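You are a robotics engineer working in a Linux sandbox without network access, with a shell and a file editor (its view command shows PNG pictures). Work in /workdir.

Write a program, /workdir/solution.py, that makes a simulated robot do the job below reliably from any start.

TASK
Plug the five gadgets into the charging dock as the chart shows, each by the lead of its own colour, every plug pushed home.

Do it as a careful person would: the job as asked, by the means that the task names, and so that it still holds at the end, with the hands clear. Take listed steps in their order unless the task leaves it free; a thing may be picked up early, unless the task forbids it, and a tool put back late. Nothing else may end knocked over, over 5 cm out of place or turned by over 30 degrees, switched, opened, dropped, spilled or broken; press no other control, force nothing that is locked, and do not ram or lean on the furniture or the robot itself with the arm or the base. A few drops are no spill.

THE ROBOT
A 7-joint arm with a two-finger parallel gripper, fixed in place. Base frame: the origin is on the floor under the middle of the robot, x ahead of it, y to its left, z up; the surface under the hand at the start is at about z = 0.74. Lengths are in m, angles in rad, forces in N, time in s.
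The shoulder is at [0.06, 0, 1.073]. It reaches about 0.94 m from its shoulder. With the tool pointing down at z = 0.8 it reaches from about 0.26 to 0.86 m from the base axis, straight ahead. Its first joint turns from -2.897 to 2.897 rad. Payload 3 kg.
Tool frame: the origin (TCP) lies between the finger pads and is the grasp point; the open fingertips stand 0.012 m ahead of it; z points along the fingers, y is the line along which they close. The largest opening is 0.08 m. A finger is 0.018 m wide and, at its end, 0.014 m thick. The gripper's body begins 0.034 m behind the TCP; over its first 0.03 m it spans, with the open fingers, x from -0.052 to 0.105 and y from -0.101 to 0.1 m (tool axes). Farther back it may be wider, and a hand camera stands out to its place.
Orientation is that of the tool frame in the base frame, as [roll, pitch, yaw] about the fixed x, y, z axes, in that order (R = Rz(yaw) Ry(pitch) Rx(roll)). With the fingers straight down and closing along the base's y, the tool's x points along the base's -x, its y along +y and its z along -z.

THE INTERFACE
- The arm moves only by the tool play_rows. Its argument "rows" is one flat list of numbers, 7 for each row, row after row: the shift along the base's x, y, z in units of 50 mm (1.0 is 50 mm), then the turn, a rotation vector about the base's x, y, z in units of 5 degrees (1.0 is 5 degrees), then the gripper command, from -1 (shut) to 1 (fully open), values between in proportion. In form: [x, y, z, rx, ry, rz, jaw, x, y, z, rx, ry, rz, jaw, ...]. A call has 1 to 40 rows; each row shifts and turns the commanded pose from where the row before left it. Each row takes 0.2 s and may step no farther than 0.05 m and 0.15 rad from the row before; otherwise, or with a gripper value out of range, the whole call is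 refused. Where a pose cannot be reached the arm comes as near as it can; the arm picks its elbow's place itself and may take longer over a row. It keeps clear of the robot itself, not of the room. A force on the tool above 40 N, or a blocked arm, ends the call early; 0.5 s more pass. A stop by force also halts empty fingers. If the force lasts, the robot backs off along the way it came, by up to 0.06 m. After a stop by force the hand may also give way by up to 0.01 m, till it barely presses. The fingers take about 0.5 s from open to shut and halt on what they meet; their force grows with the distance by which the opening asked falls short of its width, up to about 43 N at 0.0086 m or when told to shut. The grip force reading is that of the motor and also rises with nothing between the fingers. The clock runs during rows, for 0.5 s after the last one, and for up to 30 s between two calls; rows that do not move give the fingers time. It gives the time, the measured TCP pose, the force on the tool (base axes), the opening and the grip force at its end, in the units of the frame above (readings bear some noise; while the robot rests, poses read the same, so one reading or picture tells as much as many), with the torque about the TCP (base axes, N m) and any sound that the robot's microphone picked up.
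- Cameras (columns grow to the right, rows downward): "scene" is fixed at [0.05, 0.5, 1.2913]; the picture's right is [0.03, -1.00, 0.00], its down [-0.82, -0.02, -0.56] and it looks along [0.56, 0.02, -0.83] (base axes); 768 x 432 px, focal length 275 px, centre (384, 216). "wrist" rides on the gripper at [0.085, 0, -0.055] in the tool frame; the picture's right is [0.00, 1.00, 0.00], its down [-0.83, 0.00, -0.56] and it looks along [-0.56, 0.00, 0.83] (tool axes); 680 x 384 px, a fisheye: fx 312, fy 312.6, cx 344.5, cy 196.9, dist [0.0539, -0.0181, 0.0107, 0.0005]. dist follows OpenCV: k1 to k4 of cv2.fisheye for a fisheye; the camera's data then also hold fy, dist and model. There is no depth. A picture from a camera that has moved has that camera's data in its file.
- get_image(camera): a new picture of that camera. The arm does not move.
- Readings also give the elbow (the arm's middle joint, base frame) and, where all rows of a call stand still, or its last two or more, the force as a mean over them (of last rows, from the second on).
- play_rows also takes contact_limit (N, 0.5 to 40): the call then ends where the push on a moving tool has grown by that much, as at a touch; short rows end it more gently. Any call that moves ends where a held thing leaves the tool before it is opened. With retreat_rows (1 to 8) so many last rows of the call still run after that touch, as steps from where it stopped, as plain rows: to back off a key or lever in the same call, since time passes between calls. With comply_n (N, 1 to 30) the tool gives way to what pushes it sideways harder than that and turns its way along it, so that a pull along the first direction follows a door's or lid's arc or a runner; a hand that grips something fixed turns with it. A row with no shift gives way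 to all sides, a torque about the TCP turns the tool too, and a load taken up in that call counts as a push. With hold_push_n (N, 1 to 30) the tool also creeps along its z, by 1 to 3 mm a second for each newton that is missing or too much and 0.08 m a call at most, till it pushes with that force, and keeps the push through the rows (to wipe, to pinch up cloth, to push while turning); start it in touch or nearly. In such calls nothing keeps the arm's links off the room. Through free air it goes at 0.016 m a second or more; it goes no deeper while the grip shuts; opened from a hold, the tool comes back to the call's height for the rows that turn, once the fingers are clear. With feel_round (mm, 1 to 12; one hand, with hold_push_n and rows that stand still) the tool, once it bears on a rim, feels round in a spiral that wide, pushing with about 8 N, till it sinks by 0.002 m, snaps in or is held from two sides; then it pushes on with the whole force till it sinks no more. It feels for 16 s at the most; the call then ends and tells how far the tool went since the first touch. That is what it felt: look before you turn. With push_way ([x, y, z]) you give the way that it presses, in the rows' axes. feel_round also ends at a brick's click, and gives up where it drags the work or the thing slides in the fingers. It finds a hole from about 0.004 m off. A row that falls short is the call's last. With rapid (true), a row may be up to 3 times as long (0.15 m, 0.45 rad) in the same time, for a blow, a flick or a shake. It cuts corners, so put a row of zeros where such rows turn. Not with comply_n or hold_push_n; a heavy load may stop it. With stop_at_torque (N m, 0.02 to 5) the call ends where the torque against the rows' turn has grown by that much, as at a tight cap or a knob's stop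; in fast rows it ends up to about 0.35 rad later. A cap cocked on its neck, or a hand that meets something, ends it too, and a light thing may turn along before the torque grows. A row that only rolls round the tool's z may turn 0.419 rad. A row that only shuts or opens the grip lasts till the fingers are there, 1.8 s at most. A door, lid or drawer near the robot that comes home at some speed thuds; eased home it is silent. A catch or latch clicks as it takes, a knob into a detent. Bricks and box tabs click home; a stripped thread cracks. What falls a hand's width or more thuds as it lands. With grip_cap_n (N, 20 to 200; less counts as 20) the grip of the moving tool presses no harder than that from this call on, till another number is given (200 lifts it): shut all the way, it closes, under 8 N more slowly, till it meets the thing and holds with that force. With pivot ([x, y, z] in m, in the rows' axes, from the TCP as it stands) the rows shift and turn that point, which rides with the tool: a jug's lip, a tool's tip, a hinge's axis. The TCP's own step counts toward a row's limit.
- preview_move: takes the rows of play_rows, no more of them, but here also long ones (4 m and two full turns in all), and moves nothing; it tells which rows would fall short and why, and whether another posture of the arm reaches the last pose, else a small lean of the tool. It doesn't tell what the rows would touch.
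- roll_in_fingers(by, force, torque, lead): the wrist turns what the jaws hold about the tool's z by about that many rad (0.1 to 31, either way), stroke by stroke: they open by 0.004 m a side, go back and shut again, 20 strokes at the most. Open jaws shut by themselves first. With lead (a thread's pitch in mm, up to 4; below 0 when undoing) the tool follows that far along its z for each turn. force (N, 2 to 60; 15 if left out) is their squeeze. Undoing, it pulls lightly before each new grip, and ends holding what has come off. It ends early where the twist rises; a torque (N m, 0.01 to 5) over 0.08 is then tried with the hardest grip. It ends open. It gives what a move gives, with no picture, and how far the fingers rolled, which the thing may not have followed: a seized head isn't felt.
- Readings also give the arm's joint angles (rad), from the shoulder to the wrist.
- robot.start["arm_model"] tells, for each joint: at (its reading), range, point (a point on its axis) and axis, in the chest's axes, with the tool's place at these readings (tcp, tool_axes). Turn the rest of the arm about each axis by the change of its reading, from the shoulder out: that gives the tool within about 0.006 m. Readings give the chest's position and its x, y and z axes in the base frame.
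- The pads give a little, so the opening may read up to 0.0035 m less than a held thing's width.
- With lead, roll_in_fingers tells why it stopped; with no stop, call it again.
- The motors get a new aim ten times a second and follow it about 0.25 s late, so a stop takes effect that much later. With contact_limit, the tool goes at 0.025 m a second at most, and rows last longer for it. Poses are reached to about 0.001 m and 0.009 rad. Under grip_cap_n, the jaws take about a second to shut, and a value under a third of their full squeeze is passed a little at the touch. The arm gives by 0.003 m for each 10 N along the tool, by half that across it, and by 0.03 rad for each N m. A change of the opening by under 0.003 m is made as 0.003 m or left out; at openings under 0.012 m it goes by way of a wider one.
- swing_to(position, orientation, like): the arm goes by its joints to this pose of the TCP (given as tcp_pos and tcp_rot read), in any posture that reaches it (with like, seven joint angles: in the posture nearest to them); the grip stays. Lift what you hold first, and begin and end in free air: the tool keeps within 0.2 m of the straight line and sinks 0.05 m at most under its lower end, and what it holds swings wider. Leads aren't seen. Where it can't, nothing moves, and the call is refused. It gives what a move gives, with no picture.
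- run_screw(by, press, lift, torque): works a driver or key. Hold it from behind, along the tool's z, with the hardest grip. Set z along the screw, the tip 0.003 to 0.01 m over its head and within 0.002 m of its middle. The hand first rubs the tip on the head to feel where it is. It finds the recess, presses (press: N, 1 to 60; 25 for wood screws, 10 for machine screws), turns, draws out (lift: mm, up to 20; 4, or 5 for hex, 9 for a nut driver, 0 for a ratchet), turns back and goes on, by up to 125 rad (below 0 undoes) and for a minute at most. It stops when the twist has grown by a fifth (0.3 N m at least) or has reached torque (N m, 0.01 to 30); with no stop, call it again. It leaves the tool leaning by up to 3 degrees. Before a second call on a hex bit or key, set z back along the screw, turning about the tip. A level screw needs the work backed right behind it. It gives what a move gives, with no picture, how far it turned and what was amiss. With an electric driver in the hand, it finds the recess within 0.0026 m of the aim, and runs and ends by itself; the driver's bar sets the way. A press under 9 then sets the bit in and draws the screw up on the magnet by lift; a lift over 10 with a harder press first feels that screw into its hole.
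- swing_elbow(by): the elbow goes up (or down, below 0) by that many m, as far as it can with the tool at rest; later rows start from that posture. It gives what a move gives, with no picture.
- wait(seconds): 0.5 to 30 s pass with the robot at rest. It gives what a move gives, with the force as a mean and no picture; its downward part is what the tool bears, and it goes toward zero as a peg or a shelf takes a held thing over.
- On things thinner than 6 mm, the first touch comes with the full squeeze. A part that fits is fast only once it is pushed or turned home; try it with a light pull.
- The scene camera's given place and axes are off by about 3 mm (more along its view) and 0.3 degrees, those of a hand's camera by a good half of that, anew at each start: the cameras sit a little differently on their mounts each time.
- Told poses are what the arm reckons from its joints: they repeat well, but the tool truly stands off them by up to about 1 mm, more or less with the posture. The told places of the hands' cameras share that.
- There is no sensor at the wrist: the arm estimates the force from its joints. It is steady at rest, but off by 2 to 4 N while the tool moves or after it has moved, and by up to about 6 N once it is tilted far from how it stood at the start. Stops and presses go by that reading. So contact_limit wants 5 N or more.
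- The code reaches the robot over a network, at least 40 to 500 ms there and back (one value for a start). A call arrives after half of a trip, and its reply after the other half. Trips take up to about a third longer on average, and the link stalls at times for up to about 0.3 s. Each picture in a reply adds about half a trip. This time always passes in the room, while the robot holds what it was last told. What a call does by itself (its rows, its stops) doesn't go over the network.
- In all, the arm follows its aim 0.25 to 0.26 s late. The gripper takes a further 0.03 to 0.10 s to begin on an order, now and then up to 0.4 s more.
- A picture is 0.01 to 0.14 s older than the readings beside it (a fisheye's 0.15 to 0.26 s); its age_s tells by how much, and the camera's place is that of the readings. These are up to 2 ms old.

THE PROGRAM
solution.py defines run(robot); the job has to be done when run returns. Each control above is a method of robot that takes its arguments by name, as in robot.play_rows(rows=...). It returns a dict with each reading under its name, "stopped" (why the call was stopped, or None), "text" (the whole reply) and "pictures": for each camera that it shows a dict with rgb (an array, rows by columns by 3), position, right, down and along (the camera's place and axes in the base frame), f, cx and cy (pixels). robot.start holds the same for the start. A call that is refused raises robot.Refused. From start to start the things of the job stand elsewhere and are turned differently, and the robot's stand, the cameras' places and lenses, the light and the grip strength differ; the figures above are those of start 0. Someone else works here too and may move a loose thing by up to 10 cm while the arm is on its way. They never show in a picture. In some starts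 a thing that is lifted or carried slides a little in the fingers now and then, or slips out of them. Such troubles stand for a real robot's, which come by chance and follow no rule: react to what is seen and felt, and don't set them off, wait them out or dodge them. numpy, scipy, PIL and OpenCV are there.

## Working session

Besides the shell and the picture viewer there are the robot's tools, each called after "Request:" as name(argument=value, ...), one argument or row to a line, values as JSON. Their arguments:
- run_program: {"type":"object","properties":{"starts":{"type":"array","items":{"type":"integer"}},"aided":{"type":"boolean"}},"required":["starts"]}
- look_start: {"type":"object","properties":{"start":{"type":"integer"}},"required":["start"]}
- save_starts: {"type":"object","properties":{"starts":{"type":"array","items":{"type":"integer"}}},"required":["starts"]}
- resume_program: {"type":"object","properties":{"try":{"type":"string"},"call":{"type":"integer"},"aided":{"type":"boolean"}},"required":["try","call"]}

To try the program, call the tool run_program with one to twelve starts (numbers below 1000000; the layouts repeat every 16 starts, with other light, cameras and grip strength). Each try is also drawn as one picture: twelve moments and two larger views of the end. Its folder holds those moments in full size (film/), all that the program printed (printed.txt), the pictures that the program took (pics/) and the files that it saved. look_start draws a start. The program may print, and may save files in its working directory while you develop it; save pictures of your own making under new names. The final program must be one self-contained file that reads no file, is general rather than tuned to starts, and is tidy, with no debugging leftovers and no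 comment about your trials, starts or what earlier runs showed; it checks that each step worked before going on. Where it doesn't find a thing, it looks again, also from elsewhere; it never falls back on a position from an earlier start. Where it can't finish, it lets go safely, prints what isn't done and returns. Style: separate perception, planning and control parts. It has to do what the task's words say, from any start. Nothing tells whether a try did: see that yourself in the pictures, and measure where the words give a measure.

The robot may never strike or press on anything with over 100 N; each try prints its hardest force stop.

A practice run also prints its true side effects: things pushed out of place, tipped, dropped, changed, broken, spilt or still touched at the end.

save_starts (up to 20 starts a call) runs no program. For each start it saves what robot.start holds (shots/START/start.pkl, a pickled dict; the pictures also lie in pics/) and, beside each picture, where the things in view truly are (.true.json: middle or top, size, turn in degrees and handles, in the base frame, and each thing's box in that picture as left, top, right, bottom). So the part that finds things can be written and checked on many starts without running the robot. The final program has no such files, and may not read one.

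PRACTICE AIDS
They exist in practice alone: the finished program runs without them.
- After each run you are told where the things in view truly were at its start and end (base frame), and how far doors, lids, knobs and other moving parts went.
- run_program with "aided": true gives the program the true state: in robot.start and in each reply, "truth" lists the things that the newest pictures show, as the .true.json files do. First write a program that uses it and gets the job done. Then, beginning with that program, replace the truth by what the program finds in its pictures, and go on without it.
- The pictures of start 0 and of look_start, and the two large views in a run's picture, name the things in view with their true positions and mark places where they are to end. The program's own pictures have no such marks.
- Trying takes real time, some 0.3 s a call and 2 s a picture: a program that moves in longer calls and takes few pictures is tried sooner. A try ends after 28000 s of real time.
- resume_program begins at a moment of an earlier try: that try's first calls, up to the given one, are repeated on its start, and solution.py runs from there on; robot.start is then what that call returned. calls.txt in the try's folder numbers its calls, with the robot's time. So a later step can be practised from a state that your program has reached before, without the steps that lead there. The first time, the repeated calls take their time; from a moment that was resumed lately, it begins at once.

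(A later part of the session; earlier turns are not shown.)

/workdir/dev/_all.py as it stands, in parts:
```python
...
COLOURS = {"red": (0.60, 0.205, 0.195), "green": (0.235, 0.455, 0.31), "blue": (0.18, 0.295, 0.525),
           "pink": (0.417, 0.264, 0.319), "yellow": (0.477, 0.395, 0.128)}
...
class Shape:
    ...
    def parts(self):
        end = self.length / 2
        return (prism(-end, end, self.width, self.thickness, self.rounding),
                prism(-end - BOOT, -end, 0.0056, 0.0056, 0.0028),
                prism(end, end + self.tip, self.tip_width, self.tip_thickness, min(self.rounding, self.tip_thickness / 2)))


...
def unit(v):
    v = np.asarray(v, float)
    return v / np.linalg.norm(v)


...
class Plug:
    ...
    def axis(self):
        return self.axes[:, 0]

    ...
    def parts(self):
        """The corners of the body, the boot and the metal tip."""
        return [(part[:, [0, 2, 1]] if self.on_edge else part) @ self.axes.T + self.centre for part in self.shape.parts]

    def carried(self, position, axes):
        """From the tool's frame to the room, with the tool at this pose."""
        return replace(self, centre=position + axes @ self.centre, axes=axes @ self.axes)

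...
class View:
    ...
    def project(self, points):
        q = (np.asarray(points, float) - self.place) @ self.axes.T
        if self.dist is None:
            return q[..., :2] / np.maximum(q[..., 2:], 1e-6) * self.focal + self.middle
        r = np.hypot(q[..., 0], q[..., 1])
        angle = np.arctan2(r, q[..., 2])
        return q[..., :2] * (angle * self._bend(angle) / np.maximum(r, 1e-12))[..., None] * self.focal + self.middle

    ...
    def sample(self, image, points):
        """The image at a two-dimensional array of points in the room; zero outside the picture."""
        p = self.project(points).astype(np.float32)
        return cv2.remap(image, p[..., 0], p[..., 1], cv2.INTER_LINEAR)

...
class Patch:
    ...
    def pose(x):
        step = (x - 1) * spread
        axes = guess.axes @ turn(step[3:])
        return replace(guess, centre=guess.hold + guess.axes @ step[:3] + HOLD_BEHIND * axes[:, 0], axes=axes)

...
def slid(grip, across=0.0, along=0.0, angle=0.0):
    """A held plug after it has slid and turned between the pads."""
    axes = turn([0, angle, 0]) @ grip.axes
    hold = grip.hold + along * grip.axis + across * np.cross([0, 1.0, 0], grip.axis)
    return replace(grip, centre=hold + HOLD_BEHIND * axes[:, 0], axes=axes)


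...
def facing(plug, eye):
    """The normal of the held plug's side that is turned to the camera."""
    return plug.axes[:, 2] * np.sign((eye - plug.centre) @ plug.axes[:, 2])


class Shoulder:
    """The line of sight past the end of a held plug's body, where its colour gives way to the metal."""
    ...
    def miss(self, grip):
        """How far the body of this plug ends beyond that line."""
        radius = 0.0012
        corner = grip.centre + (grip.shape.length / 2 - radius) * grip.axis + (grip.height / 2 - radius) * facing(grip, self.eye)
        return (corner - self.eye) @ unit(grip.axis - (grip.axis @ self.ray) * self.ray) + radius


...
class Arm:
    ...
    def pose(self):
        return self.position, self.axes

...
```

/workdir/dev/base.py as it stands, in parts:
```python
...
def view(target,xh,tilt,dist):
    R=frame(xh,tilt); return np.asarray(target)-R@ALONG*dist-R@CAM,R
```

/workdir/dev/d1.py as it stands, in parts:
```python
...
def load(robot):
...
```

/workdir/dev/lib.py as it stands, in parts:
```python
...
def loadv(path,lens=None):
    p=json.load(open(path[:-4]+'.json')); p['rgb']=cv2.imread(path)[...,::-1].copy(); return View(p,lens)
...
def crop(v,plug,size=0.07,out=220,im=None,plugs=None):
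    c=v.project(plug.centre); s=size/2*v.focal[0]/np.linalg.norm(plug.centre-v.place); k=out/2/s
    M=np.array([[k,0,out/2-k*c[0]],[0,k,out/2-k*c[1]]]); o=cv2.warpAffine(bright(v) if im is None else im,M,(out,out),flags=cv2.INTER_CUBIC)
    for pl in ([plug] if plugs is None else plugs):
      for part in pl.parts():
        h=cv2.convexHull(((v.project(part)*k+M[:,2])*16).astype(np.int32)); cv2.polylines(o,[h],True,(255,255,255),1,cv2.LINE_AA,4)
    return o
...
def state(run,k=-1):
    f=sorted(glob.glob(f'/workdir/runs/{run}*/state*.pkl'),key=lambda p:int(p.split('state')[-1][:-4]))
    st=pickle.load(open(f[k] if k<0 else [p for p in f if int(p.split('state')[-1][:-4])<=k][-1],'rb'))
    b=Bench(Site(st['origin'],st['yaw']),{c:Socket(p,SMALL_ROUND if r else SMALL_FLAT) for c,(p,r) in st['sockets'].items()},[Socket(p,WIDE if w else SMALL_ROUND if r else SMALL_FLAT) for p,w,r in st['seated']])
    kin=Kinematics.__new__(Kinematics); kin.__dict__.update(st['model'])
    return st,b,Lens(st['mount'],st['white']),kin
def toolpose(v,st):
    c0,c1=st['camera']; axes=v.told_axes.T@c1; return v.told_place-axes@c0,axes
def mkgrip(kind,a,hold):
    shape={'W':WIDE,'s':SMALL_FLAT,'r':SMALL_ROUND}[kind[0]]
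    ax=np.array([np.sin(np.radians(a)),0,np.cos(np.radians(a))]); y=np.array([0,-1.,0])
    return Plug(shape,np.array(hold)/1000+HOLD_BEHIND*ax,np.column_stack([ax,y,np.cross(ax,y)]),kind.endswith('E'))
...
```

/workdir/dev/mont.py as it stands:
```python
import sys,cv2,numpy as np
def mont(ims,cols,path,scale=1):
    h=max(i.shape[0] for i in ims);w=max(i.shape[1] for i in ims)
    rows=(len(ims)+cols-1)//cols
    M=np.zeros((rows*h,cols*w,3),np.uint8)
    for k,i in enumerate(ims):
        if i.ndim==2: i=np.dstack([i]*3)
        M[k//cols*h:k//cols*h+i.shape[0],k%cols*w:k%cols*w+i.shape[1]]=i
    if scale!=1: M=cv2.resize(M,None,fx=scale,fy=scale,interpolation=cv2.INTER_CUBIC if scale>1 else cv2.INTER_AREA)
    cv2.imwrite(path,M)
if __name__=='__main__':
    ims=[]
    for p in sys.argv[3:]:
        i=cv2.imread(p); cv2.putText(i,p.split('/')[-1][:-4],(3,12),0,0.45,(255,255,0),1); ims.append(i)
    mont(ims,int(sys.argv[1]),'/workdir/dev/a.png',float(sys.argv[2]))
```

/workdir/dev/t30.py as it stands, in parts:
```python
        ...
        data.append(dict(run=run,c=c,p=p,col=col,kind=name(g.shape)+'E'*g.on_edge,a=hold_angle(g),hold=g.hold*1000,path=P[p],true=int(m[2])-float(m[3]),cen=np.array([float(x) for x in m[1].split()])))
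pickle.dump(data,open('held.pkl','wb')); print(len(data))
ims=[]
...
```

View /workdir/dev/a.png

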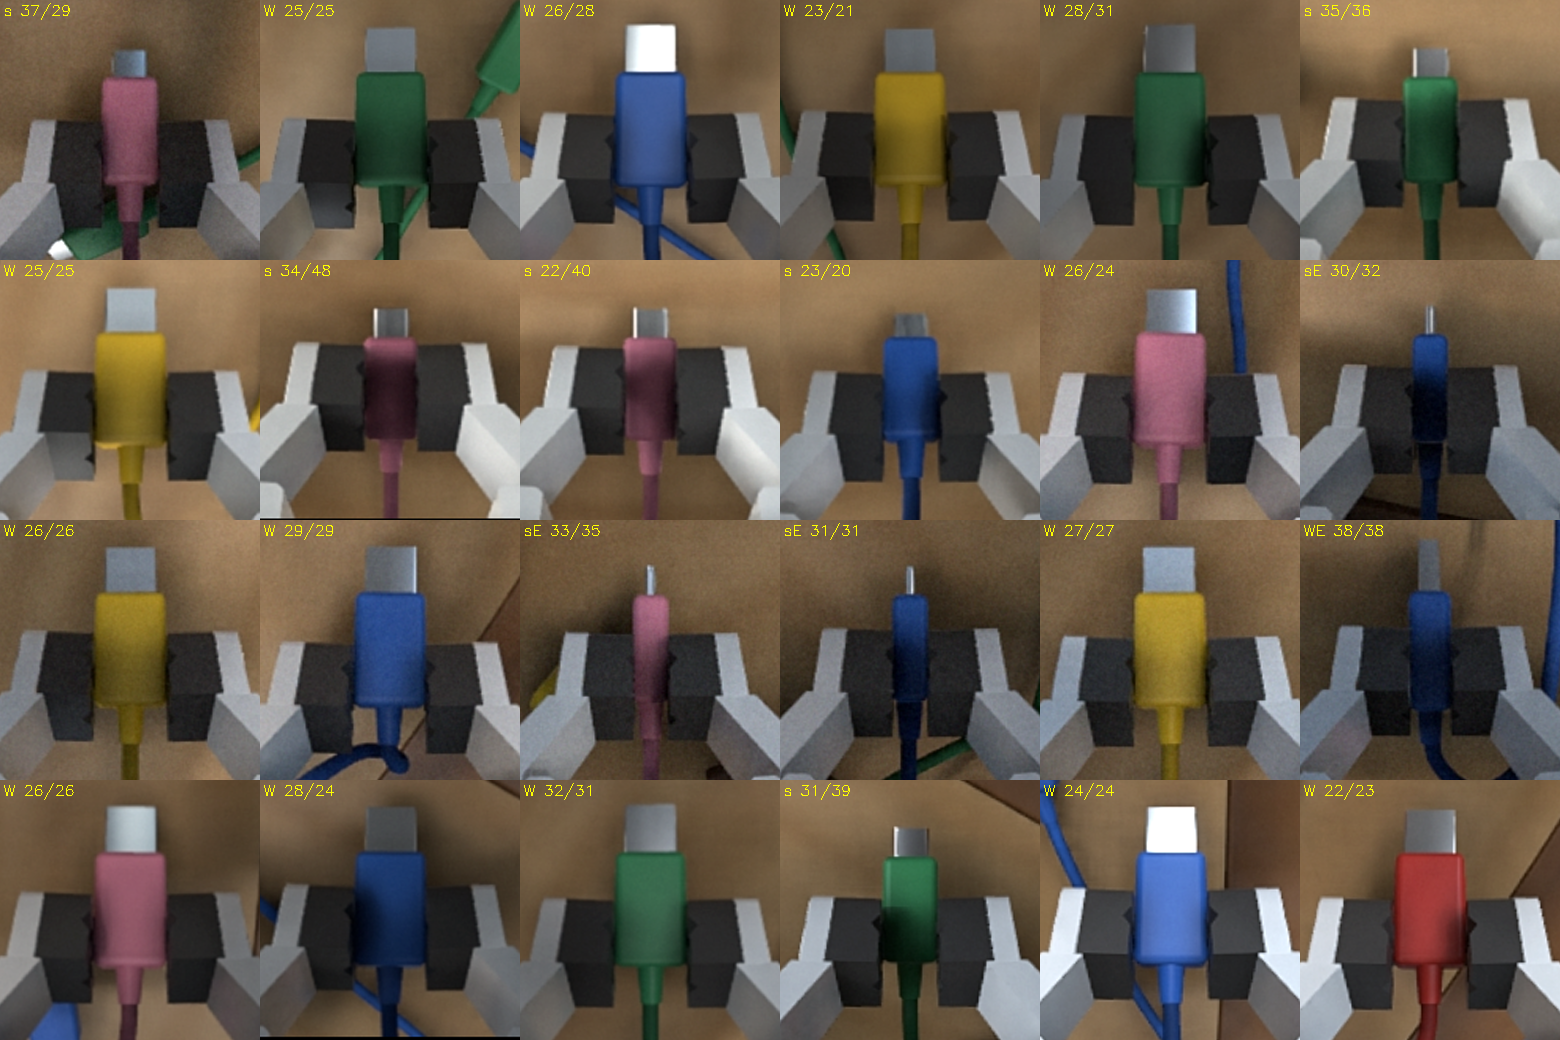

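```bash
cd /workdir/dev; cat > t31.py <<'EOF'
from lib import *
import pickle
from scipy.optimize import brentq
data=pickle.load(open('held.pkl','rb'))
def edge(paint,k):
    for _ in range(2):
        a,b=paint[max(k-16,0):k-9].mean(),paint[k+9:k+16].mean()
        end=k-9.5+np.clip((paint[k-9:k+9]-b)/(a-b),-0.1,1.1).sum()
        k=int(np.clip(round(end),16,len(paint)-17))
    return end,a-b
def tip_ray(view,pose,grip):
    plug=grip.carried(*pose); s=plug.shape
    w,t=(s.tip_thickness,s.tip_width) if plug.on_edge else (s.tip_width,s.tip_thickness)
    steps=np.arange(-0.004,0.004,0.0001)
    line=plug.tip+steps[:,None]*plug.axis+t/2*facing(plug,view.place)
    strip=line[:,None]+np.linspace(-0.3,0.3,9)[:,None]*w*plug.axes[:,1]
    sh=view.sample((view.rgb/view.lens.white).astype(np.float32),strip).mean(1)
    inner,outer=sh[5:18].mean(0),sh[-18:].mean(0)
    # unmix: table share
    d=inner-outer; paint=sh@d/(d@d)
    k=16+int(np.argmax(np.convolve(paint,np.r_[-np.ones(6),np.ones(6)],'same')[16:-17]))
    end,c=edge(paint,k)
    return unit(line[0]+end*1e-4*plug.axis-view.place)@pose[1],np.linalg.norm(d)
def tipmiss(grip,eye,ray):
    n=unit(grip.axis-(grip.axis@ray)*ray)
    return ((grip.parts()[2]-eye)@n).max()
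R=[]
for e in data:
    st,b,lens,kin=state(e['run']); v=loadv(e['path'],lens); pose=toolpose(v,st); g=mkgrip(e['kind'],e['a'],e['hold'])
    sh=Shoulder(v,pose,e['col'],g,0.011)
    if sh.ray is None: continue
    ray,c=tip_ray(v,pose,g)
    def about_tip(a):
        h=slid(g,angle=np.radians(a-e['a'])); h=replace(h,centre=h.centre+g.tip-h.tip); return slid(h,along=-sh.miss(h))
    f=lambda a: tipmiss(about_tip(a),sh.eye,ray)
    R.append((e['kind'],e['a'],e['true'],f(e['true'])*1000,(f(e['true']+1)-f(e['true']))*1000,c,e['run'][-2:],e['col']))
for k in ('W','s','sE','r'):
    r=[x for x in R if x[0]==k]; m=np.array([x[3] for x in r])
    print(k,len(r),'miss at true: mean %.2f sd %.2f  slope mm/deg %.3f'%(np.median(m),1.48*np.median(abs(m-np.median(m))),np.mean([x[4] for x in r])))
    print('  '+' | '.join('%.0f/%.0f %.2f c%.1f %s%s'%(x[1],x[2],x[3],x[5],x[6],x[7][0]) for x in r))
EOF
python3 t31.py
```

```text
W 49 miss at true: mean -0.04 sd 0.10  slope mm/deg 0.075
  28/27 -0.05 c0.4 17g | 27/29 -0.05 c1.2 17b | 23/23 0.02 c0.5 18r | 36/33 0.27 c0.3 19g | 25/25 -0.21 c0.4 20g | 26/27 -0.09 c0.5 20y | 23/23 -0.06 c0.3 23g | 28/27 0.20 c0.5 23p | 24/27 -0.47 c0.5 24g | 24/26 -0.09 c0.3 25g | 23/22 -0.09 c1.0 25b | 28/28 0.03 c0.6 26p | 28/27 -0.10 c0.7 26b | 30/29 -0.00 c0.2 29r | 25/25 0.02 c0.3 31g | 23/23 0.01 c0.5 18r | 26/28 -0.19 c1.4 18b | 24/25 -0.13 c1.4 18p | 23/21 0.03 c0.3 18y | 28/31 -0.01 c0.2 18g | 24/26 -0.21 c0.5 19g | 28/28 -0.20 c1.7 19b | 25/25 0.12 c0.5 19y | 26/28 0.08 c1.9 19p | 28/27 -0.08 c1.8 19r | 27/27 -0.09 c0.4 23g | 26/24 0.26 c0.5 23p | 27/27 -0.02 c0.6 23b | 28/28 0.01 c1.3 23r | 26/26 -0.04 c0.4 23y | 29/29 -0.01 c0.2 23b | 35/41 -0.05 c1.9 26g | 28/30 -0.04 c0.6 26p | 28/26 -0.22 c0.7 26b | 28/26 -0.05 c0.7 26r | 27/27 0.16 c0.7 26y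 | 21/14 0.24 c0.3 26g | 23/27 -0.10 c0.2 29r | 26/26 0.03 c0.8 29p | 23/29 -0.56 c0.7 29b | 28/24 0.08 c0.1 29b | 32/31 0.18 c0.5 29y | 32/31 0.05 c0.3 29g | 28/31 0.03 c0.3 31g | 25/25 -0.31 c1.4 31p | 24/24 -0.14 c1.5 31b | 58/47 1.15 c1.3 31r | 28/29 -0.05 c0.3 31y | 22/23 0.07 c0.2 31r
s 22 miss at true: mean -0.02 sd 0.11  slope mm/deg 0.053
  35/29 -0.06 c0.3 17g | 35/27 -0.10 c0.5 20g | 33/25 -0.01 c0.4 23g | 30/23 -0.18 c0.2 24g | 37/29 0.04 c0.3 26p | 23/24 -0.01 c0.4 18y | 21/29 -0.36 c0.9 18g | 35/36 0.11 c0.2 19g | 30/39 0.16 c0.2 19b | 23/22 -0.08 c0.2 19y | 34/48 0.54 c0.2 19p | 28/38 0.33 c0.2 19p | 13/14 -0.02 c0.2 19p | 22/40 0.28 c0.2 19p | 23/20 -0.14 c0.3 19b | 31/35 -0.07 c0.2 23g | 26/24 -0.45 c1.0 23b | 44/45 -0.07 c1.5 26g | 33/39 0.05 c0.1 29b | 34/32 -0.10 c0.2 29g | 31/39 0.01 c0.2 31g | 29/33 0.04 c0.2 31b
sE 12 miss at true: mean -0.04 sd 0.19  slope mm/deg 0.044
  47/47 0.08 c0.2 25g | 32/33 -0.06 c0.6 25g | 25/25 -0.18 c0.5 25g | 27/30 -0.34 c0.2 18p | 31/34 0.09 c0.2 23p | 30/32 0.30 c0.3 23b | 29/34 -0.22 c0.2 23y | 33/35 -0.01 c0.5 26p | 33/36 -0.16 c0.4 26b | 31/31 0.23 c0.5 26b | 30/26 -0.04 c0.1 29p | 28/37 -0.04 c0.2 31p
r 6 miss at true: mean -0.31 sd 0.20  slope mm/deg 0.070
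  20/27 -0.48 c0.3 18r | 30/36 -0.05 c0.3 19r | 31/32 -0.39 c0.4 23r | 26/25 -0.41 c0.4 26r | 22/32 -0.01 c0.3 29r | 28/33 -0.24 c0.7 31r
```

```bash
cd /workdir/dev; cat > t32.py <<'EOF'
from lib import *
import pickle
data=pickle.load(open('held.pkl','rb'))
def edge(paint,k,h,o):
    for _ in range(2):
        a,b=paint[max(k-o,0):k-h].mean(),paint[k+h:k+o].mean()
        end=k-h-.5+np.clip((paint[k-h:k+h]-b)/(a-b),-0.2,1.2).sum()
        k=int(np.clip(round(end),o,len(paint)-o-1))
    return end,a-b
def tip_ray(view,pose,grip,mode,h,o,wd):
    plug=grip.carried(*pose); s=plug.shape
    w,t=(s.tip_thickness,s.tip_width) if plug.on_edge else (s.tip_width,s.tip_thickness)
    steps=np.arange(-0.004,0.004,0.0001)
    line=plug.tip+steps[:,None]*plug.axis+t/2*facing(plug,view.place)
    strip=line[:,None]+np.linspace(-wd,wd,15)[:,None]*w*plug.axes[:,1]
    sh=view.sample((view.rgb/view.lens.white).astype(np.float32),strip).mean(1)
    inner,outer=sh[10:25].mean(0),sh[-20:].mean(0)
    if mode==0: d=inner-outer
    elif mode==1: d=-(outer-outer.mean())
    else: d=-(outer-(outer@unit(inner))*unit(inner))
    paint=sh@d/(d@d)
    k=20+int(np.argmax(np.convolve(paint,np.r_[-np.ones(8),np.ones(8)],'same')[20:-21]))
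    end,c=edge(paint,k,h,o)
    return unit(line[0]+end*1e-4*plug.axis-view.place)@pose[1],np.linalg.norm(d),inner.mean()/outer.mean()
def tipmiss(grip,eye,ray):
    n=unit(grip.axis-(grip.axis@ray)*ray)
    return ((grip.parts()[2]-eye)@n).max()
E=[]
for e in data:
    st,b,lens,kin=state(e['run']); v=loadv(e['path'],lens); pose=toolpose(v,st); g=mkgrip(e['kind'],e['a'],e['hold'])
    sh=Shoulder(v,pose,e['col'],g,0.011)
    if sh.ray is None or e['a']>50: continue
    h=slid(g,angle=np.radians(e['true']-e['a'])); h=replace(h,centre=h.centre+g.tip-h.tip); h=slid(h,along=-sh.miss(h))
    E.append((e,v,pose,g,sh,h))
for mode in (0,1,2):
  for hh,o in((7,13),(10,18)):
    R=[]
    for e,v,pose,g,sh,h in E:
        ray,c,br=tip_ray(v,pose,g,mode,hh,o,0.35); R.append((e['kind'],tipmiss(h,sh.eye,ray)*1000,br,e['true'],e['col']))
    print(mode,hh,end=' ')
    for k in ('W','s','sE','r'):
        m=np.array([x[1] for x in R if x[0]==k]); print(k,'%.2f mad %.2f sd %.2f |'%(np.median(m),1.48*np.median(abs(m-np.median(m))),m.std()),end=' ')
    print()
  if mode: 
    for col in COLOURS: print('   ',col,np.round([x[1] for x in R if x[4]==col and x[0]=='W'],2),np.round([x[1] for x in R if x[4]==col and x[0]!='W'],2))
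EOF
python3 t32.py
```

```text
0 7 W -0.04 mad 0.12 sd 0.16 | s -0.02 mad 0.11 sd 0.21 | sE -0.00 mad 0.20 sd 0.17 | r -0.31 mad 0.19 sd 0.18 | 
0 10 W -0.04 mad 0.10 sd 0.16 | s -0.02 mad 0.10 sd 0.21 | sE -0.03 mad 0.22 sd 0.17 | r -0.31 mad 0.20 sd 0.18 | 
1 7 W -0.06 mad 0.15 sd 0.20 | s -0.02 mad 0.10 sd 0.21 | sE -0.01 mad 0.16 sd 0.12 | r -0.22 mad 0.20 sd 0.13 | 
1 10 W -0.07 mad 0.14 sd 0.20 | s -0.05 mad 0.09 sd 0.21 | sE -0.04 mad 0.17 sd 0.13 | r -0.24 mad 0.22 sd 0.13 | 
    red [-0.02 -0.05 -0.03 -0.24 -0.06 -0.08 -0.15  0.08] [-0.39 -0.09 -0.32 -0.4  -0.1  -0.16]
    green [-0.09  0.29 -0.27 -0.07 -0.55 -0.12  0.02 -0.06 -0.23 -0.08 -0.12  0.24  0.06  0.02] [-0.09 -0.22 -0.07 -0.1   0.22 -0.25 -0.15 -0.15 -0.41  0.07 -0.04 -0.11 -0.07 -0.01]
    blue [-0.27 -0.23 -0.17 -0.38 -0.47 -0.07 -0.05 -0.25 -0.65  0.08 -0.14] [ 0.16 -0.15 -0.12 -0.52 -0.17 -0.02  0.29  0.03 -0.01]
    pink [ 0.14 -0.01 -0.18 -0.14  0.23 -0.09 -0.08 -0.66] [ 0.02  0.    0.52  0.31  0.    0.25 -0.05  0.14  0.09  0.11]
    yellow [-0.14  0.03  0.1  -0.06  0.1   0.09 -0.04] [-0.08 -0.06 -0.07]
2 7 W -0.09 mad 0.18 sd 0.21 | s -0.02 mad 0.10 sd 0.23 | sE -0.03 mad 0.13 sd 0.12 | r -0.22 mad 0.19 sd 0.13 | 
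2 10 W -0.09 mad 0.15 sd 0.20 | s -0.05 mad 0.09 sd 0.22 | sE -0.06 mad 0.15 sd 0.13 | r -0.23 mad 0.20 sd 0.13 | 
    red [-0.03 -0.05 -0.04 -0.19 -0.16 -0.11 -0.15  0.08] [-0.39 -0.09 -0.31 -0.39 -0.11 -0.15]
    green [-0.1   0.29 -0.27 -0.07 -0.56 -0.12  0.02 -0.06 -0.23 -0.08 -0.15  0.23  0.06  0.02] [-0.1  -0.27 -0.09 -0.09  0.22 -0.22 -0.15 -0.15 -0.4   0.07 -0.04 -0.12 -0.07 -0.  ]
    blue [-0.34 -0.3  -0.25 -0.41 -0.35 -0.1  -0.05 -0.28 -0.7   0.07 -0.14] [ 0.16 -0.15 -0.12 -0.6  -0.17 -0.05  0.29  0.03 -0.01]
    pink [ 0.12 -0.06 -0.19 -0.07  0.23 -0.12 -0.13 -0.66] [ 0.01 -0.05  0.51  0.31  0.    0.25 -0.06  0.15  0.08  0.1 ]
    yellow [-0.18  0.03  0.1  -0.07  0.05  0.08 -0.04] [-0.09 -0.06 -0.07]
```

```bash
cd /workdir/dev; sed -n '1,/^for mode/p' t32.py | head -n -1 > t33.py; cat >> t33.py <<'EOF'
R=[]
for e,v,pose,g,sh,h in E:
    ray,c,br=tip_ray(v,pose,g,0,10,18,0.35); R.append((tipmiss(h,sh.eye,ray)*1000,br,e,v,pose,h,sh,ray))
R.sort(key=lambda r:r[0]); ims=[]
for m,br,e,v,pose,h,sh,ray in R[:10]+R[40:44]+R[-10:]:
    p=h.carried(*pose); c=replace(p,centre=p.centre+0.015*p.axis)
    o=crop(v,c,0.022,260,plugs=[]); 
    cc=v.project(c.centre); s=0.011*v.focal[0]/np.linalg.norm(c.centre-v.place); k=130/s
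    for r,col in((sh.ray,(0,255,255)),(ray,(0,0,255))):
        q=(v.project(v.place+pose[1]@r*0.1)-cc)*k+130; cv2.line(o,(0,int(q[1])),(70,int(q[1])),col,1);cv2.line(o,(190,int(q[1])),(260,int(q[1])),col,1)
    cv2.putText(o,'%s %.0f/%.0f m%.2f %s'%(e['kind'],e['a'],e['true'],m,e['run'][-2:]),(3,15),0,0.5,(0,255,255),1); ims.append(o)
mont(ims,6,'/workdir/dev/a.png')
EOF
python3 t33.py
```

```text
(no output)
```

View /workdir/dev/a.png

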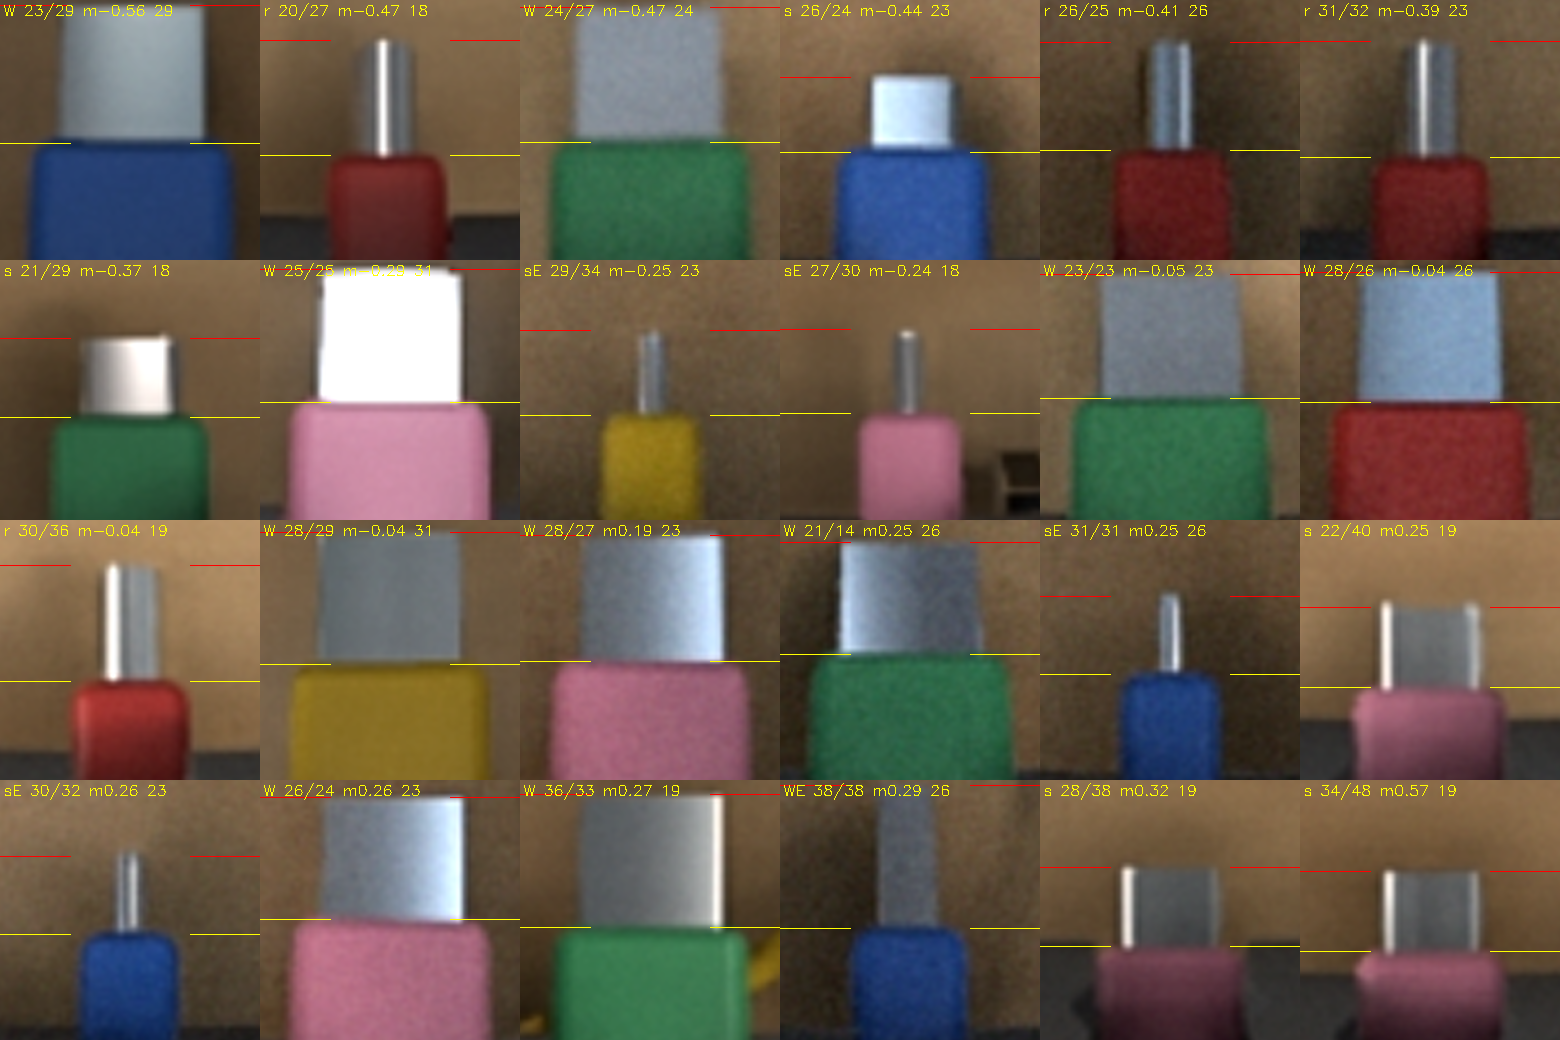

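```bash
cd /workdir/dev; sed -n '1,/^E=\[\]/p' t32.py > t34.py; cat >> t34.py <<'EOF'
import copy
def sh_ray(view,pose,grip,mode,h=9,o=16):
    plug=grip.carried(*pose); s=plug.shape
    w,t=(s.tip_thickness,s.tip_width) if plug.on_edge else (s.tip_width,s.tip_thickness)
    steps=np.arange(-0.004,0.004,0.0001)
    line=plug.centre+(s.length/2+steps[:,None])*plug.axis+plug.height/2*facing(plug,view.place)
    strip=line[:,None]+np.linspace(-.33,.33,15)[:,None]*w*plug.axes[:,1]
    sh=view.sample((view.rgb/view.lens.white).astype(np.float32),strip).mean(1)
    body,metal=sh[10:25].mean(0),sh[50:65].mean(0)
    if mode==0: d=body-metal
    elif mode==1: d=body-(body@unit(metal))*unit(metal)
    else: d=-(metal-(metal@unit(body))*unit(body))
    paint=sh@d/(d@d)
    k=20+int(np.argmax(np.convolve(paint,np.r_[-np.ones(8),np.ones(8)],'same')[20:-21]))
    end,c=edge(paint,k,h,o)
    return unit(line[0]+end*1e-4*plug.axis-view.place)@pose[1]
rows=[]
for e in data:
    st,b,lens,kin=state(e['run']); v=loadv(e['path'],lens); pose=toolpose(v,st); g=mkgrip(e['kind'],e['a'],e['hold'])
    sh=Shoulder(v,pose,e['col'],g,0.011)
    if sh.ray is None or e['a']>50: continue
    h=slid(g,angle=np.radians(e['true']-e['a'])); h=replace(h,centre=h.centre+g.tip-h.tip); h=slid(h,along=-sh.miss(h))
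    ms=[]
    for mode in(0,1,2):
        s2=copy.copy(sh); s2.ray=sh_ray(v,pose,h,mode); ms.append(s2.miss(h)*1000)
    tm=[tipmiss(h,sh.eye,tip_ray(v,pose,h,mode,9,16,0.35)[0])*1000 for mode in (0,2)]
    rows.append((e['kind'],e['true'],ms,tm,e))
pickle.dump(rows,open('held2.pkl','wb'))
for j in (0,1):
  for nm,w in (('old',(0,0,0)),('diff',(1,0,0)),('body',(0,1,0)),('metal',(0,0,1)),('both',(0,.5,.5))):
    print(j,nm,end=' ')
    for k in ('W','s','sE','r'):
        m=np.array([x[3][j]-np.dot(w,x[2]) for x in rows if x[0]==k]); print(k,'%.2f mad %.2f sd %.2f |'%(np.median(m),1.48*np.median(abs(m-np.median(m))),m.std()),end=' ')
    print()
EOF
python3 t34.py
```

```text
0 old W -0.04 mad 0.11 sd 0.16 | s -0.02 mad 0.09 sd 0.21 | sE -0.03 mad 0.20 sd 0.17 | r -0.31 mad 0.19 sd 0.18 | 
0 diff W 0.18 mad 0.15 sd 0.14 | s 0.13 mad 0.14 sd 0.17 | sE -0.00 mad 0.51 sd 0.44 | r -0.09 mad 0.13 sd 0.17 | 
0 body W -0.03 mad 0.13 sd 0.13 | s -0.06 mad 0.10 sd 0.19 | sE -0.04 mad 0.19 sd 0.18 | r -0.31 mad 0.22 sd 0.19 | 
0 metal W 0.16 mad 0.10 sd 0.13 | s 0.15 mad 0.16 sd 0.17 | sE 0.11 mad 0.14 sd 0.22 | r -0.15 mad 0.17 sd 0.17 | 
0 both W 0.07 mad 0.10 sd 0.13 | s 0.04 mad 0.13 sd 0.17 | sE 0.05 mad 0.18 sd 0.20 | r -0.23 mad 0.20 sd 0.17 | 
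1 old W -0.08 mad 0.16 sd 0.20 | s -0.05 mad 0.09 sd 0.23 | sE -0.06 mad 0.14 sd 0.13 | r -0.23 mad 0.20 sd 0.12 | 
1 diff W 0.14 mad 0.17 sd 0.18 | s 0.11 mad 0.17 sd 0.17 | sE -0.01 mad 0.41 sd 0.35 | r -0.05 mad 0.09 sd 0.13 | 
1 body W -0.08 mad 0.19 sd 0.18 | s -0.07 mad 0.11 sd 0.20 | sE -0.03 mad 0.16 sd 0.12 | r -0.23 mad 0.19 sd 0.13 | 
1 metal W 0.11 mad 0.15 sd 0.18 | s 0.16 mad 0.19 sd 0.18 | sE 0.18 mad 0.09 sd 0.13 | r -0.09 mad 0.10 sd 0.12 | 
1 both W 0.01 mad 0.16 sd 0.18 | s 0.05 mad 0.15 sd 0.19 | sE 0.07 mad 0.15 sd 0.12 | r -0.15 mad 0.17 sd 0.12 | 
```

```bash
cd /workdir/dev; cat > t35.py <<'EOF'
from lib import *
import pickle
src=open('t34.py').read().split('rows=[]')[0]; exec(src)
rows=[]
for e in data:
    st,b,lens,kin=state(e['run']); v=loadv(e['path'],lens); pose=toolpose(v,st); g=mkgrip(e['kind'],e['a'],e['hold'])
    sh=Shoulder(v,pose,e['col'],g,0.011)
    if sh.ray is None or e['a']>50: continue
    g=slid(g,along=-sh.miss(g))
    t=[tip_ray(v,pose,g,m,9,16,0.35)[0] for m in (0,2)]
    def f(a,ray):
        h=slid(g,angle=np.radians(a-e['a'])); h=replace(h,centre=h.centre+g.tip-h.tip); h=slid(h,along=-sh.miss(h)); return tipmiss(h,sh.eye,ray)*1000
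    A=np.arange(0,60,0.5); ray=unit(t[0]+t[1]); F=np.array([f(a,ray) for a in A])
    rows.append((e['kind'],e['a'],e['true'],A,F,e['run'][-2:]+e['col'][0]))
for k,bias in (('W',-.05),('s',-.03),('sE',-.04),('r',-.27)):
    r=[x for x in rows if x[0]==k]
    for sm,sp in((9,5),(0.2,5),(0.15,5),(0.15,8),(0.15,99)):
        est=np.array([x[3][np.argmin(((x[4]-bias)/sm)**2+((x[3]-x[1])/sp)**2)] for x in r]); d=np.array([x[2] for x in r])-est
        print(k,sm,sp,'mean %.1f sd %.1f max %.0f'%(d.mean(),d.std(),abs(d).max()), np.round(d).astype(int) if sp==8 else '')
EOF
python3 t35.py
```

```text
W 9 5 mean 0.2 sd 2.3 max 7 
W 0.2 5 mean -0.1 sd 1.6 max 4 
W 0.15 5 mean -0.2 sd 1.9 max 6 
W 0.15 8 mean -0.3 sd 2.1 max 7 [ 0 -2  1  4 -2 -1  0  2 -5  0 -1  0 -2  0  1  1 -3 -1  1  1 -2 -3  2  1 -1  0  3  0 -1  0  0  0 -1 -3  0  2  3 -1  0 -7  1  2  1  1 -5 -1  0  1]
W 0.15 99 mean -0.4 sd 2.4 max 9 
s 9 5 mean 1.9 sd 7.2 max 18 
s 0.2 5 mean 1.2 sd 5.0 max 15 
s 0.15 5 mean 1.1 sd 4.8 max 15 
s 0.15 8 mean 1.0 sd 4.7 max 15 [-1 -3 -1 -2  0  0 -5  2  5  0 15  8  0  8 -2  0 -8 -1  2 -1  2  1]
s 0.15 99 mean 0.7 sd 4.7 max 15 
sE 9 5 mean 2.1 sd 2.9 max 9 
sE 0.2 5 mean 1.2 sd 1.8 max 5 
sE 0.15 5 mean 1.0 sd 1.9 max 5 
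sE 0.15 8 mean 1.1 sd 2.5 max 6 [ 6 -2 -2 -1  2  3 -1  3 -2  3  1  3]
sE 0.15 99 mean 1.1 sd 4.1 max 12 
r 9 5 mean 4.8 sd 3.8 max 11 
r 0.2 5 mean 1.5 sd 2.3 max 5 
r 0.15 5 mean 1.1 sd 2.2 max 4 
r 0.15 8 mean 0.8 sd 2.2 max 4 [-2  4 -1 -1  4  1]
r 0.15 99 mean 0.5 sd 2.1 max 3 
```

```bash
cd /workdir/dev; cat > st5.py <<'EOF'
import re,glob,sys
out={}
for pat in sys.argv[1:]:
 for d in sorted(glob.glob('/workdir/runs/%s*'%pat)):
    L=open(d+'/log.txt').read().split('\n'); kind=None; tap=None; pr=[]; tilt='?'; col=''
    for i,l in enumerate(L):
        if m:=re.search(r'next (\w+)',l): col=m[1]
        if ' hover ' in l: tilt=(re.search(r'tilt (\d+)',L[i-1]) or '??')[1]; nt=0
        if m:=re.search(r'\] grip (\w+) .*hole',l): kind=m[1]
        if m:=re.search(r' tap .*\] (\S+)mm (\S+)',l): tap=(m[1],m[2]); pr=[]; nt+=1
        if m:=re.search(r' push (\S+)mm (\S+) (\w+)',l): pr.append('%.1f/%.0f%s'%(float(m[1]),float(m[2].replace('mm','e-3')),'*' if m[3]=='True' else ''))
        if (' home ' in l or 'SETBACK' in l) and pr:
            out.setdefault(kind[0],[]).append('%s%s t%s n%d '%(d[-2:],col[0],tilt,nt)+' '.join(pr[:9])+('' if ' home ' in l else ' FAIL')); pr=[]
for k,v in out.items(): print(k); print('\n'.join(v))
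EOF
python3 st5.py 044 | cut -c1-110
```

```text
W
18r t1 n1 3.6/4 5.9/8 8.8/11 11.2/12* 11.3/20*
18p t5 n1 4.4/4 5.8/8 7.3/12 9.0/16 11.6/18*
18y t1 n1 4.0/3 5.9/7 8.0/9 10.3/14* 10.6/19*
18g t4 n1 4.3/4 5.7/8 7.2/13 9.2/16 9.6/22 9.8/25 13.4/22*
19g t2 n1 4.0/4 5.6/8 7.4/12 10.7/13* 11.8/18*
19b t1 n3 4.3/5 6.0/9 7.8/12 11.4/13* 11.6/19*
19y t0 n1 4.4/5 5.7/8 7.3/11 11.3/11* 11.5/17*
19p t2 n1 4.4/5 5.9/10 8.8/12 11.2/15*
19r t0 n2 3.6/6 5.8/9 6.7/14 10.4/12* 11.5/17*
19p t0 n1 4.8/4 6.5/9 7.8/12 11.8/14* 11.9/21*
19p t1 n1 4.8/3 5.8/7 7.5/11 11.6/13* 11.7/20*
19p t1 n1 4.5/3 5.7/7 7.3/11 11.4/13* 11.4/19*
19p t1 n1 4.7/2 6.0/6 7.3/10 11.6/10* 11.6/16*
19p t1 n1 3.6/4 5.8/7 7.6/10 11.3/11* 11.3/17*
19p t1 n1 4.2/3 6.0/7 7.1/12 10.4/12* 11.3/18*
19p t2 n5 4.9/3 6.1/8 7.2/12 11.0/11* 11.3/19*
23g t0 n1 4.6/5 6.1/9 8.4/12 11.5/14* 11.6/21*
23p t2 n1 3.9/4 5.8/7 8.2/12 11.4/12* 11.5/19*
23b t0 n1 5.2/4 6.4/10 7.8/13 11.7/12* 11.8/18*
23r t0 n1 4.2/8 5.9/11 7.7/13 11.5/14* 11.7/21*
23y t1 n1 3.8/7 6.2/10 7.2/14 9.2/17 11.9/22*
23b t1 n1 3.4/5 6.1/8 7.2/12 11.4/11* 11.5/19*
23b t33 n9 2.6/7 3.9/10 5.2/13 5.7/20 11.4/16 14.2/17 19.1/15 FAIL
26p t1 n1 3.7/3 5.9/7 8.1/10 11.5/12* 11.6/20*
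26b t1 n6 4.5/3 6.3/10 8.4/12 11.6/16*
26r t1 n1 4.2/3 5.8/8 8.2/11 11.5/13* 11.5/22*
26y t0 n1 4.3/3 6.1/8 8.8/9 11.4/14* 11.5/23*
26g t7 n1 4.5/4 4.8/12 6.4/16 7.0/23 11.7/18*
29r t4 n1 3.8/6 5.7/9 6.6/18 7.9/21 8.8/26 9.3/27 14.2/20*
29p t1 n1 5.2/2 7.0/7 10.2/8* 11.8/14* 12.4/21*
29b t7 n7 2.4/10 3.1/14 3.6/20 4.2/24 4.6/28 5.8/29 6.7/29 8.2/29 10.6/5 FAIL
29b t3 n2 4.6/2 6.5/8 8.8/9 11.6/13* 11.7/20*
29y t1 n8 2.7/9 3.6/16 4.8/22 11.0/17 11.8/22 12.9/25 13.1/29
29g t0 n1 4.5/4 6.8/10 10.4/10* 11.3/17*
29b t45 n10 2.8/9 4.6/12 6.4/14 8.3/17 15.2/14 16.1/21 FAIL
31g t3 n1 3.1/5 5.8/10 6.6/15 8.7/18 9.1/25 12.9/21*
31g t1 n2 3.8/4 6.3/8 7.7/12 11.6/12* 11.8/19*
31g t1 n1 3.6/6 5.9/9 7.5/14 11.6/14* 11.7/22*
31g t4 n3 3.9/4 5.8/7 7.2/13 11.6/13* 11.7/19*
31g t2 n1 3.9/7 5.7/9 7.2/13 11.5/12* 11.7/20*
31p t0 n1 5.3/4 6.6/8 8.8/10 11.7/12* 11.7/21*
31b t0 n2 5.3/7 6.6/7 9.4/9 12.2/13* 12.2/19*
31r t3 n1 3.8/6 6.1/9 7.6/14 11.6/12* 11.8/22*
r
18r t7 n1 3.6/5 5.1/7 6.8/11 9.3/12* 9.3/17*
19r t6 n1 2.8/6 3.9/9 4.4/12 5.6/17 9.4/16*
23r t2 n1 3.0/8 4.3/9 5.6/12 9.5/12* 9.5/18*
26r t1 n1 2.6/7 4.7/12 5.6/17 9.9/15* 9.9/22*
29r t11 n1 2.9/6 3.7/12 4.3/16 9.7/14* 10.2/22*
31r t5 n1 3.1/7 4.4/10 8.8/10* 9.2/14* 9.4/21*
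s
18p t3 n1 1.1/10 1.4/15 6.6/14* 6.6/19*
18y t1 n1 1.2/8 3.0/12 6.7/12* 6.7/17*
18g t9 n1 2.2/7 3.1/10 5.0/13 5.9/17*
19g t2 n1 1.1/9 1.3/14 3.6/16 6.8/16*
19b t10 n12 1.5/11 2.6/15 2.9/19 3.5/23 4.5/25 5.1/26 6.1/27 6.6/28 7.9/29 FAIL
19y t0 n8 1.1/9 1.3/13 3.2/16 7.4/16*
19p t19 n7 1.1/9 1.3/13 3.9/16 4.8/20 5.7/22 8.0/22 8.8/25 8.8/28 8.8/29
19b t2 n6 1.1/10 1.2/14 3.0/17 6.9/18*
23g t4 n2 1.3/6 3.0/9 6.5/12* 6.5/17*
23p t3 n1 1.3/8 2.8/14 6.7/15* 6.7/21*
23b t2 n4 1.8/10 3.0/14 6.3/14* 6.5/21*
23y t6 n4 1.4/9 1.4/15 1.4/23 4.2/4 4.1/10 3.9/17 4.0/23 4.0/26 4.5/30
23b t2 n4 1.3/7 2.9/9 6.9/11* 7.0/15* 7.2/19*
26p t5 n1 1.9/8 5.9/10* 6.3/18*
26b t1 n2 1.4/10 3.4/15 6.7/15* 7.0/23*
26g t1 n1 2.9/9 5.6/9* 6.5/15* 6.5/23*
29p t2 n4 1.5/9 3.1/15 6.7/16*
29b t7 n1 2.0/8 3.6/12 6.0/13* 6.6/21*
29g t2 n2 1.4/9 3.2/13 6.7/13* 6.9/21*
31g t9 n4 2.3/7 3.1/13 3.5/18 4.3/22 6.7/23 7.5/26 8.7/27 13.0/23* FAIL
31p t7 n4 1.6/9 3.3/14 5.1/18 5.3/25 8.0/24*
31b t4 n1 2.9/8 3.9/12 6.7/13* 6.9/19*
```

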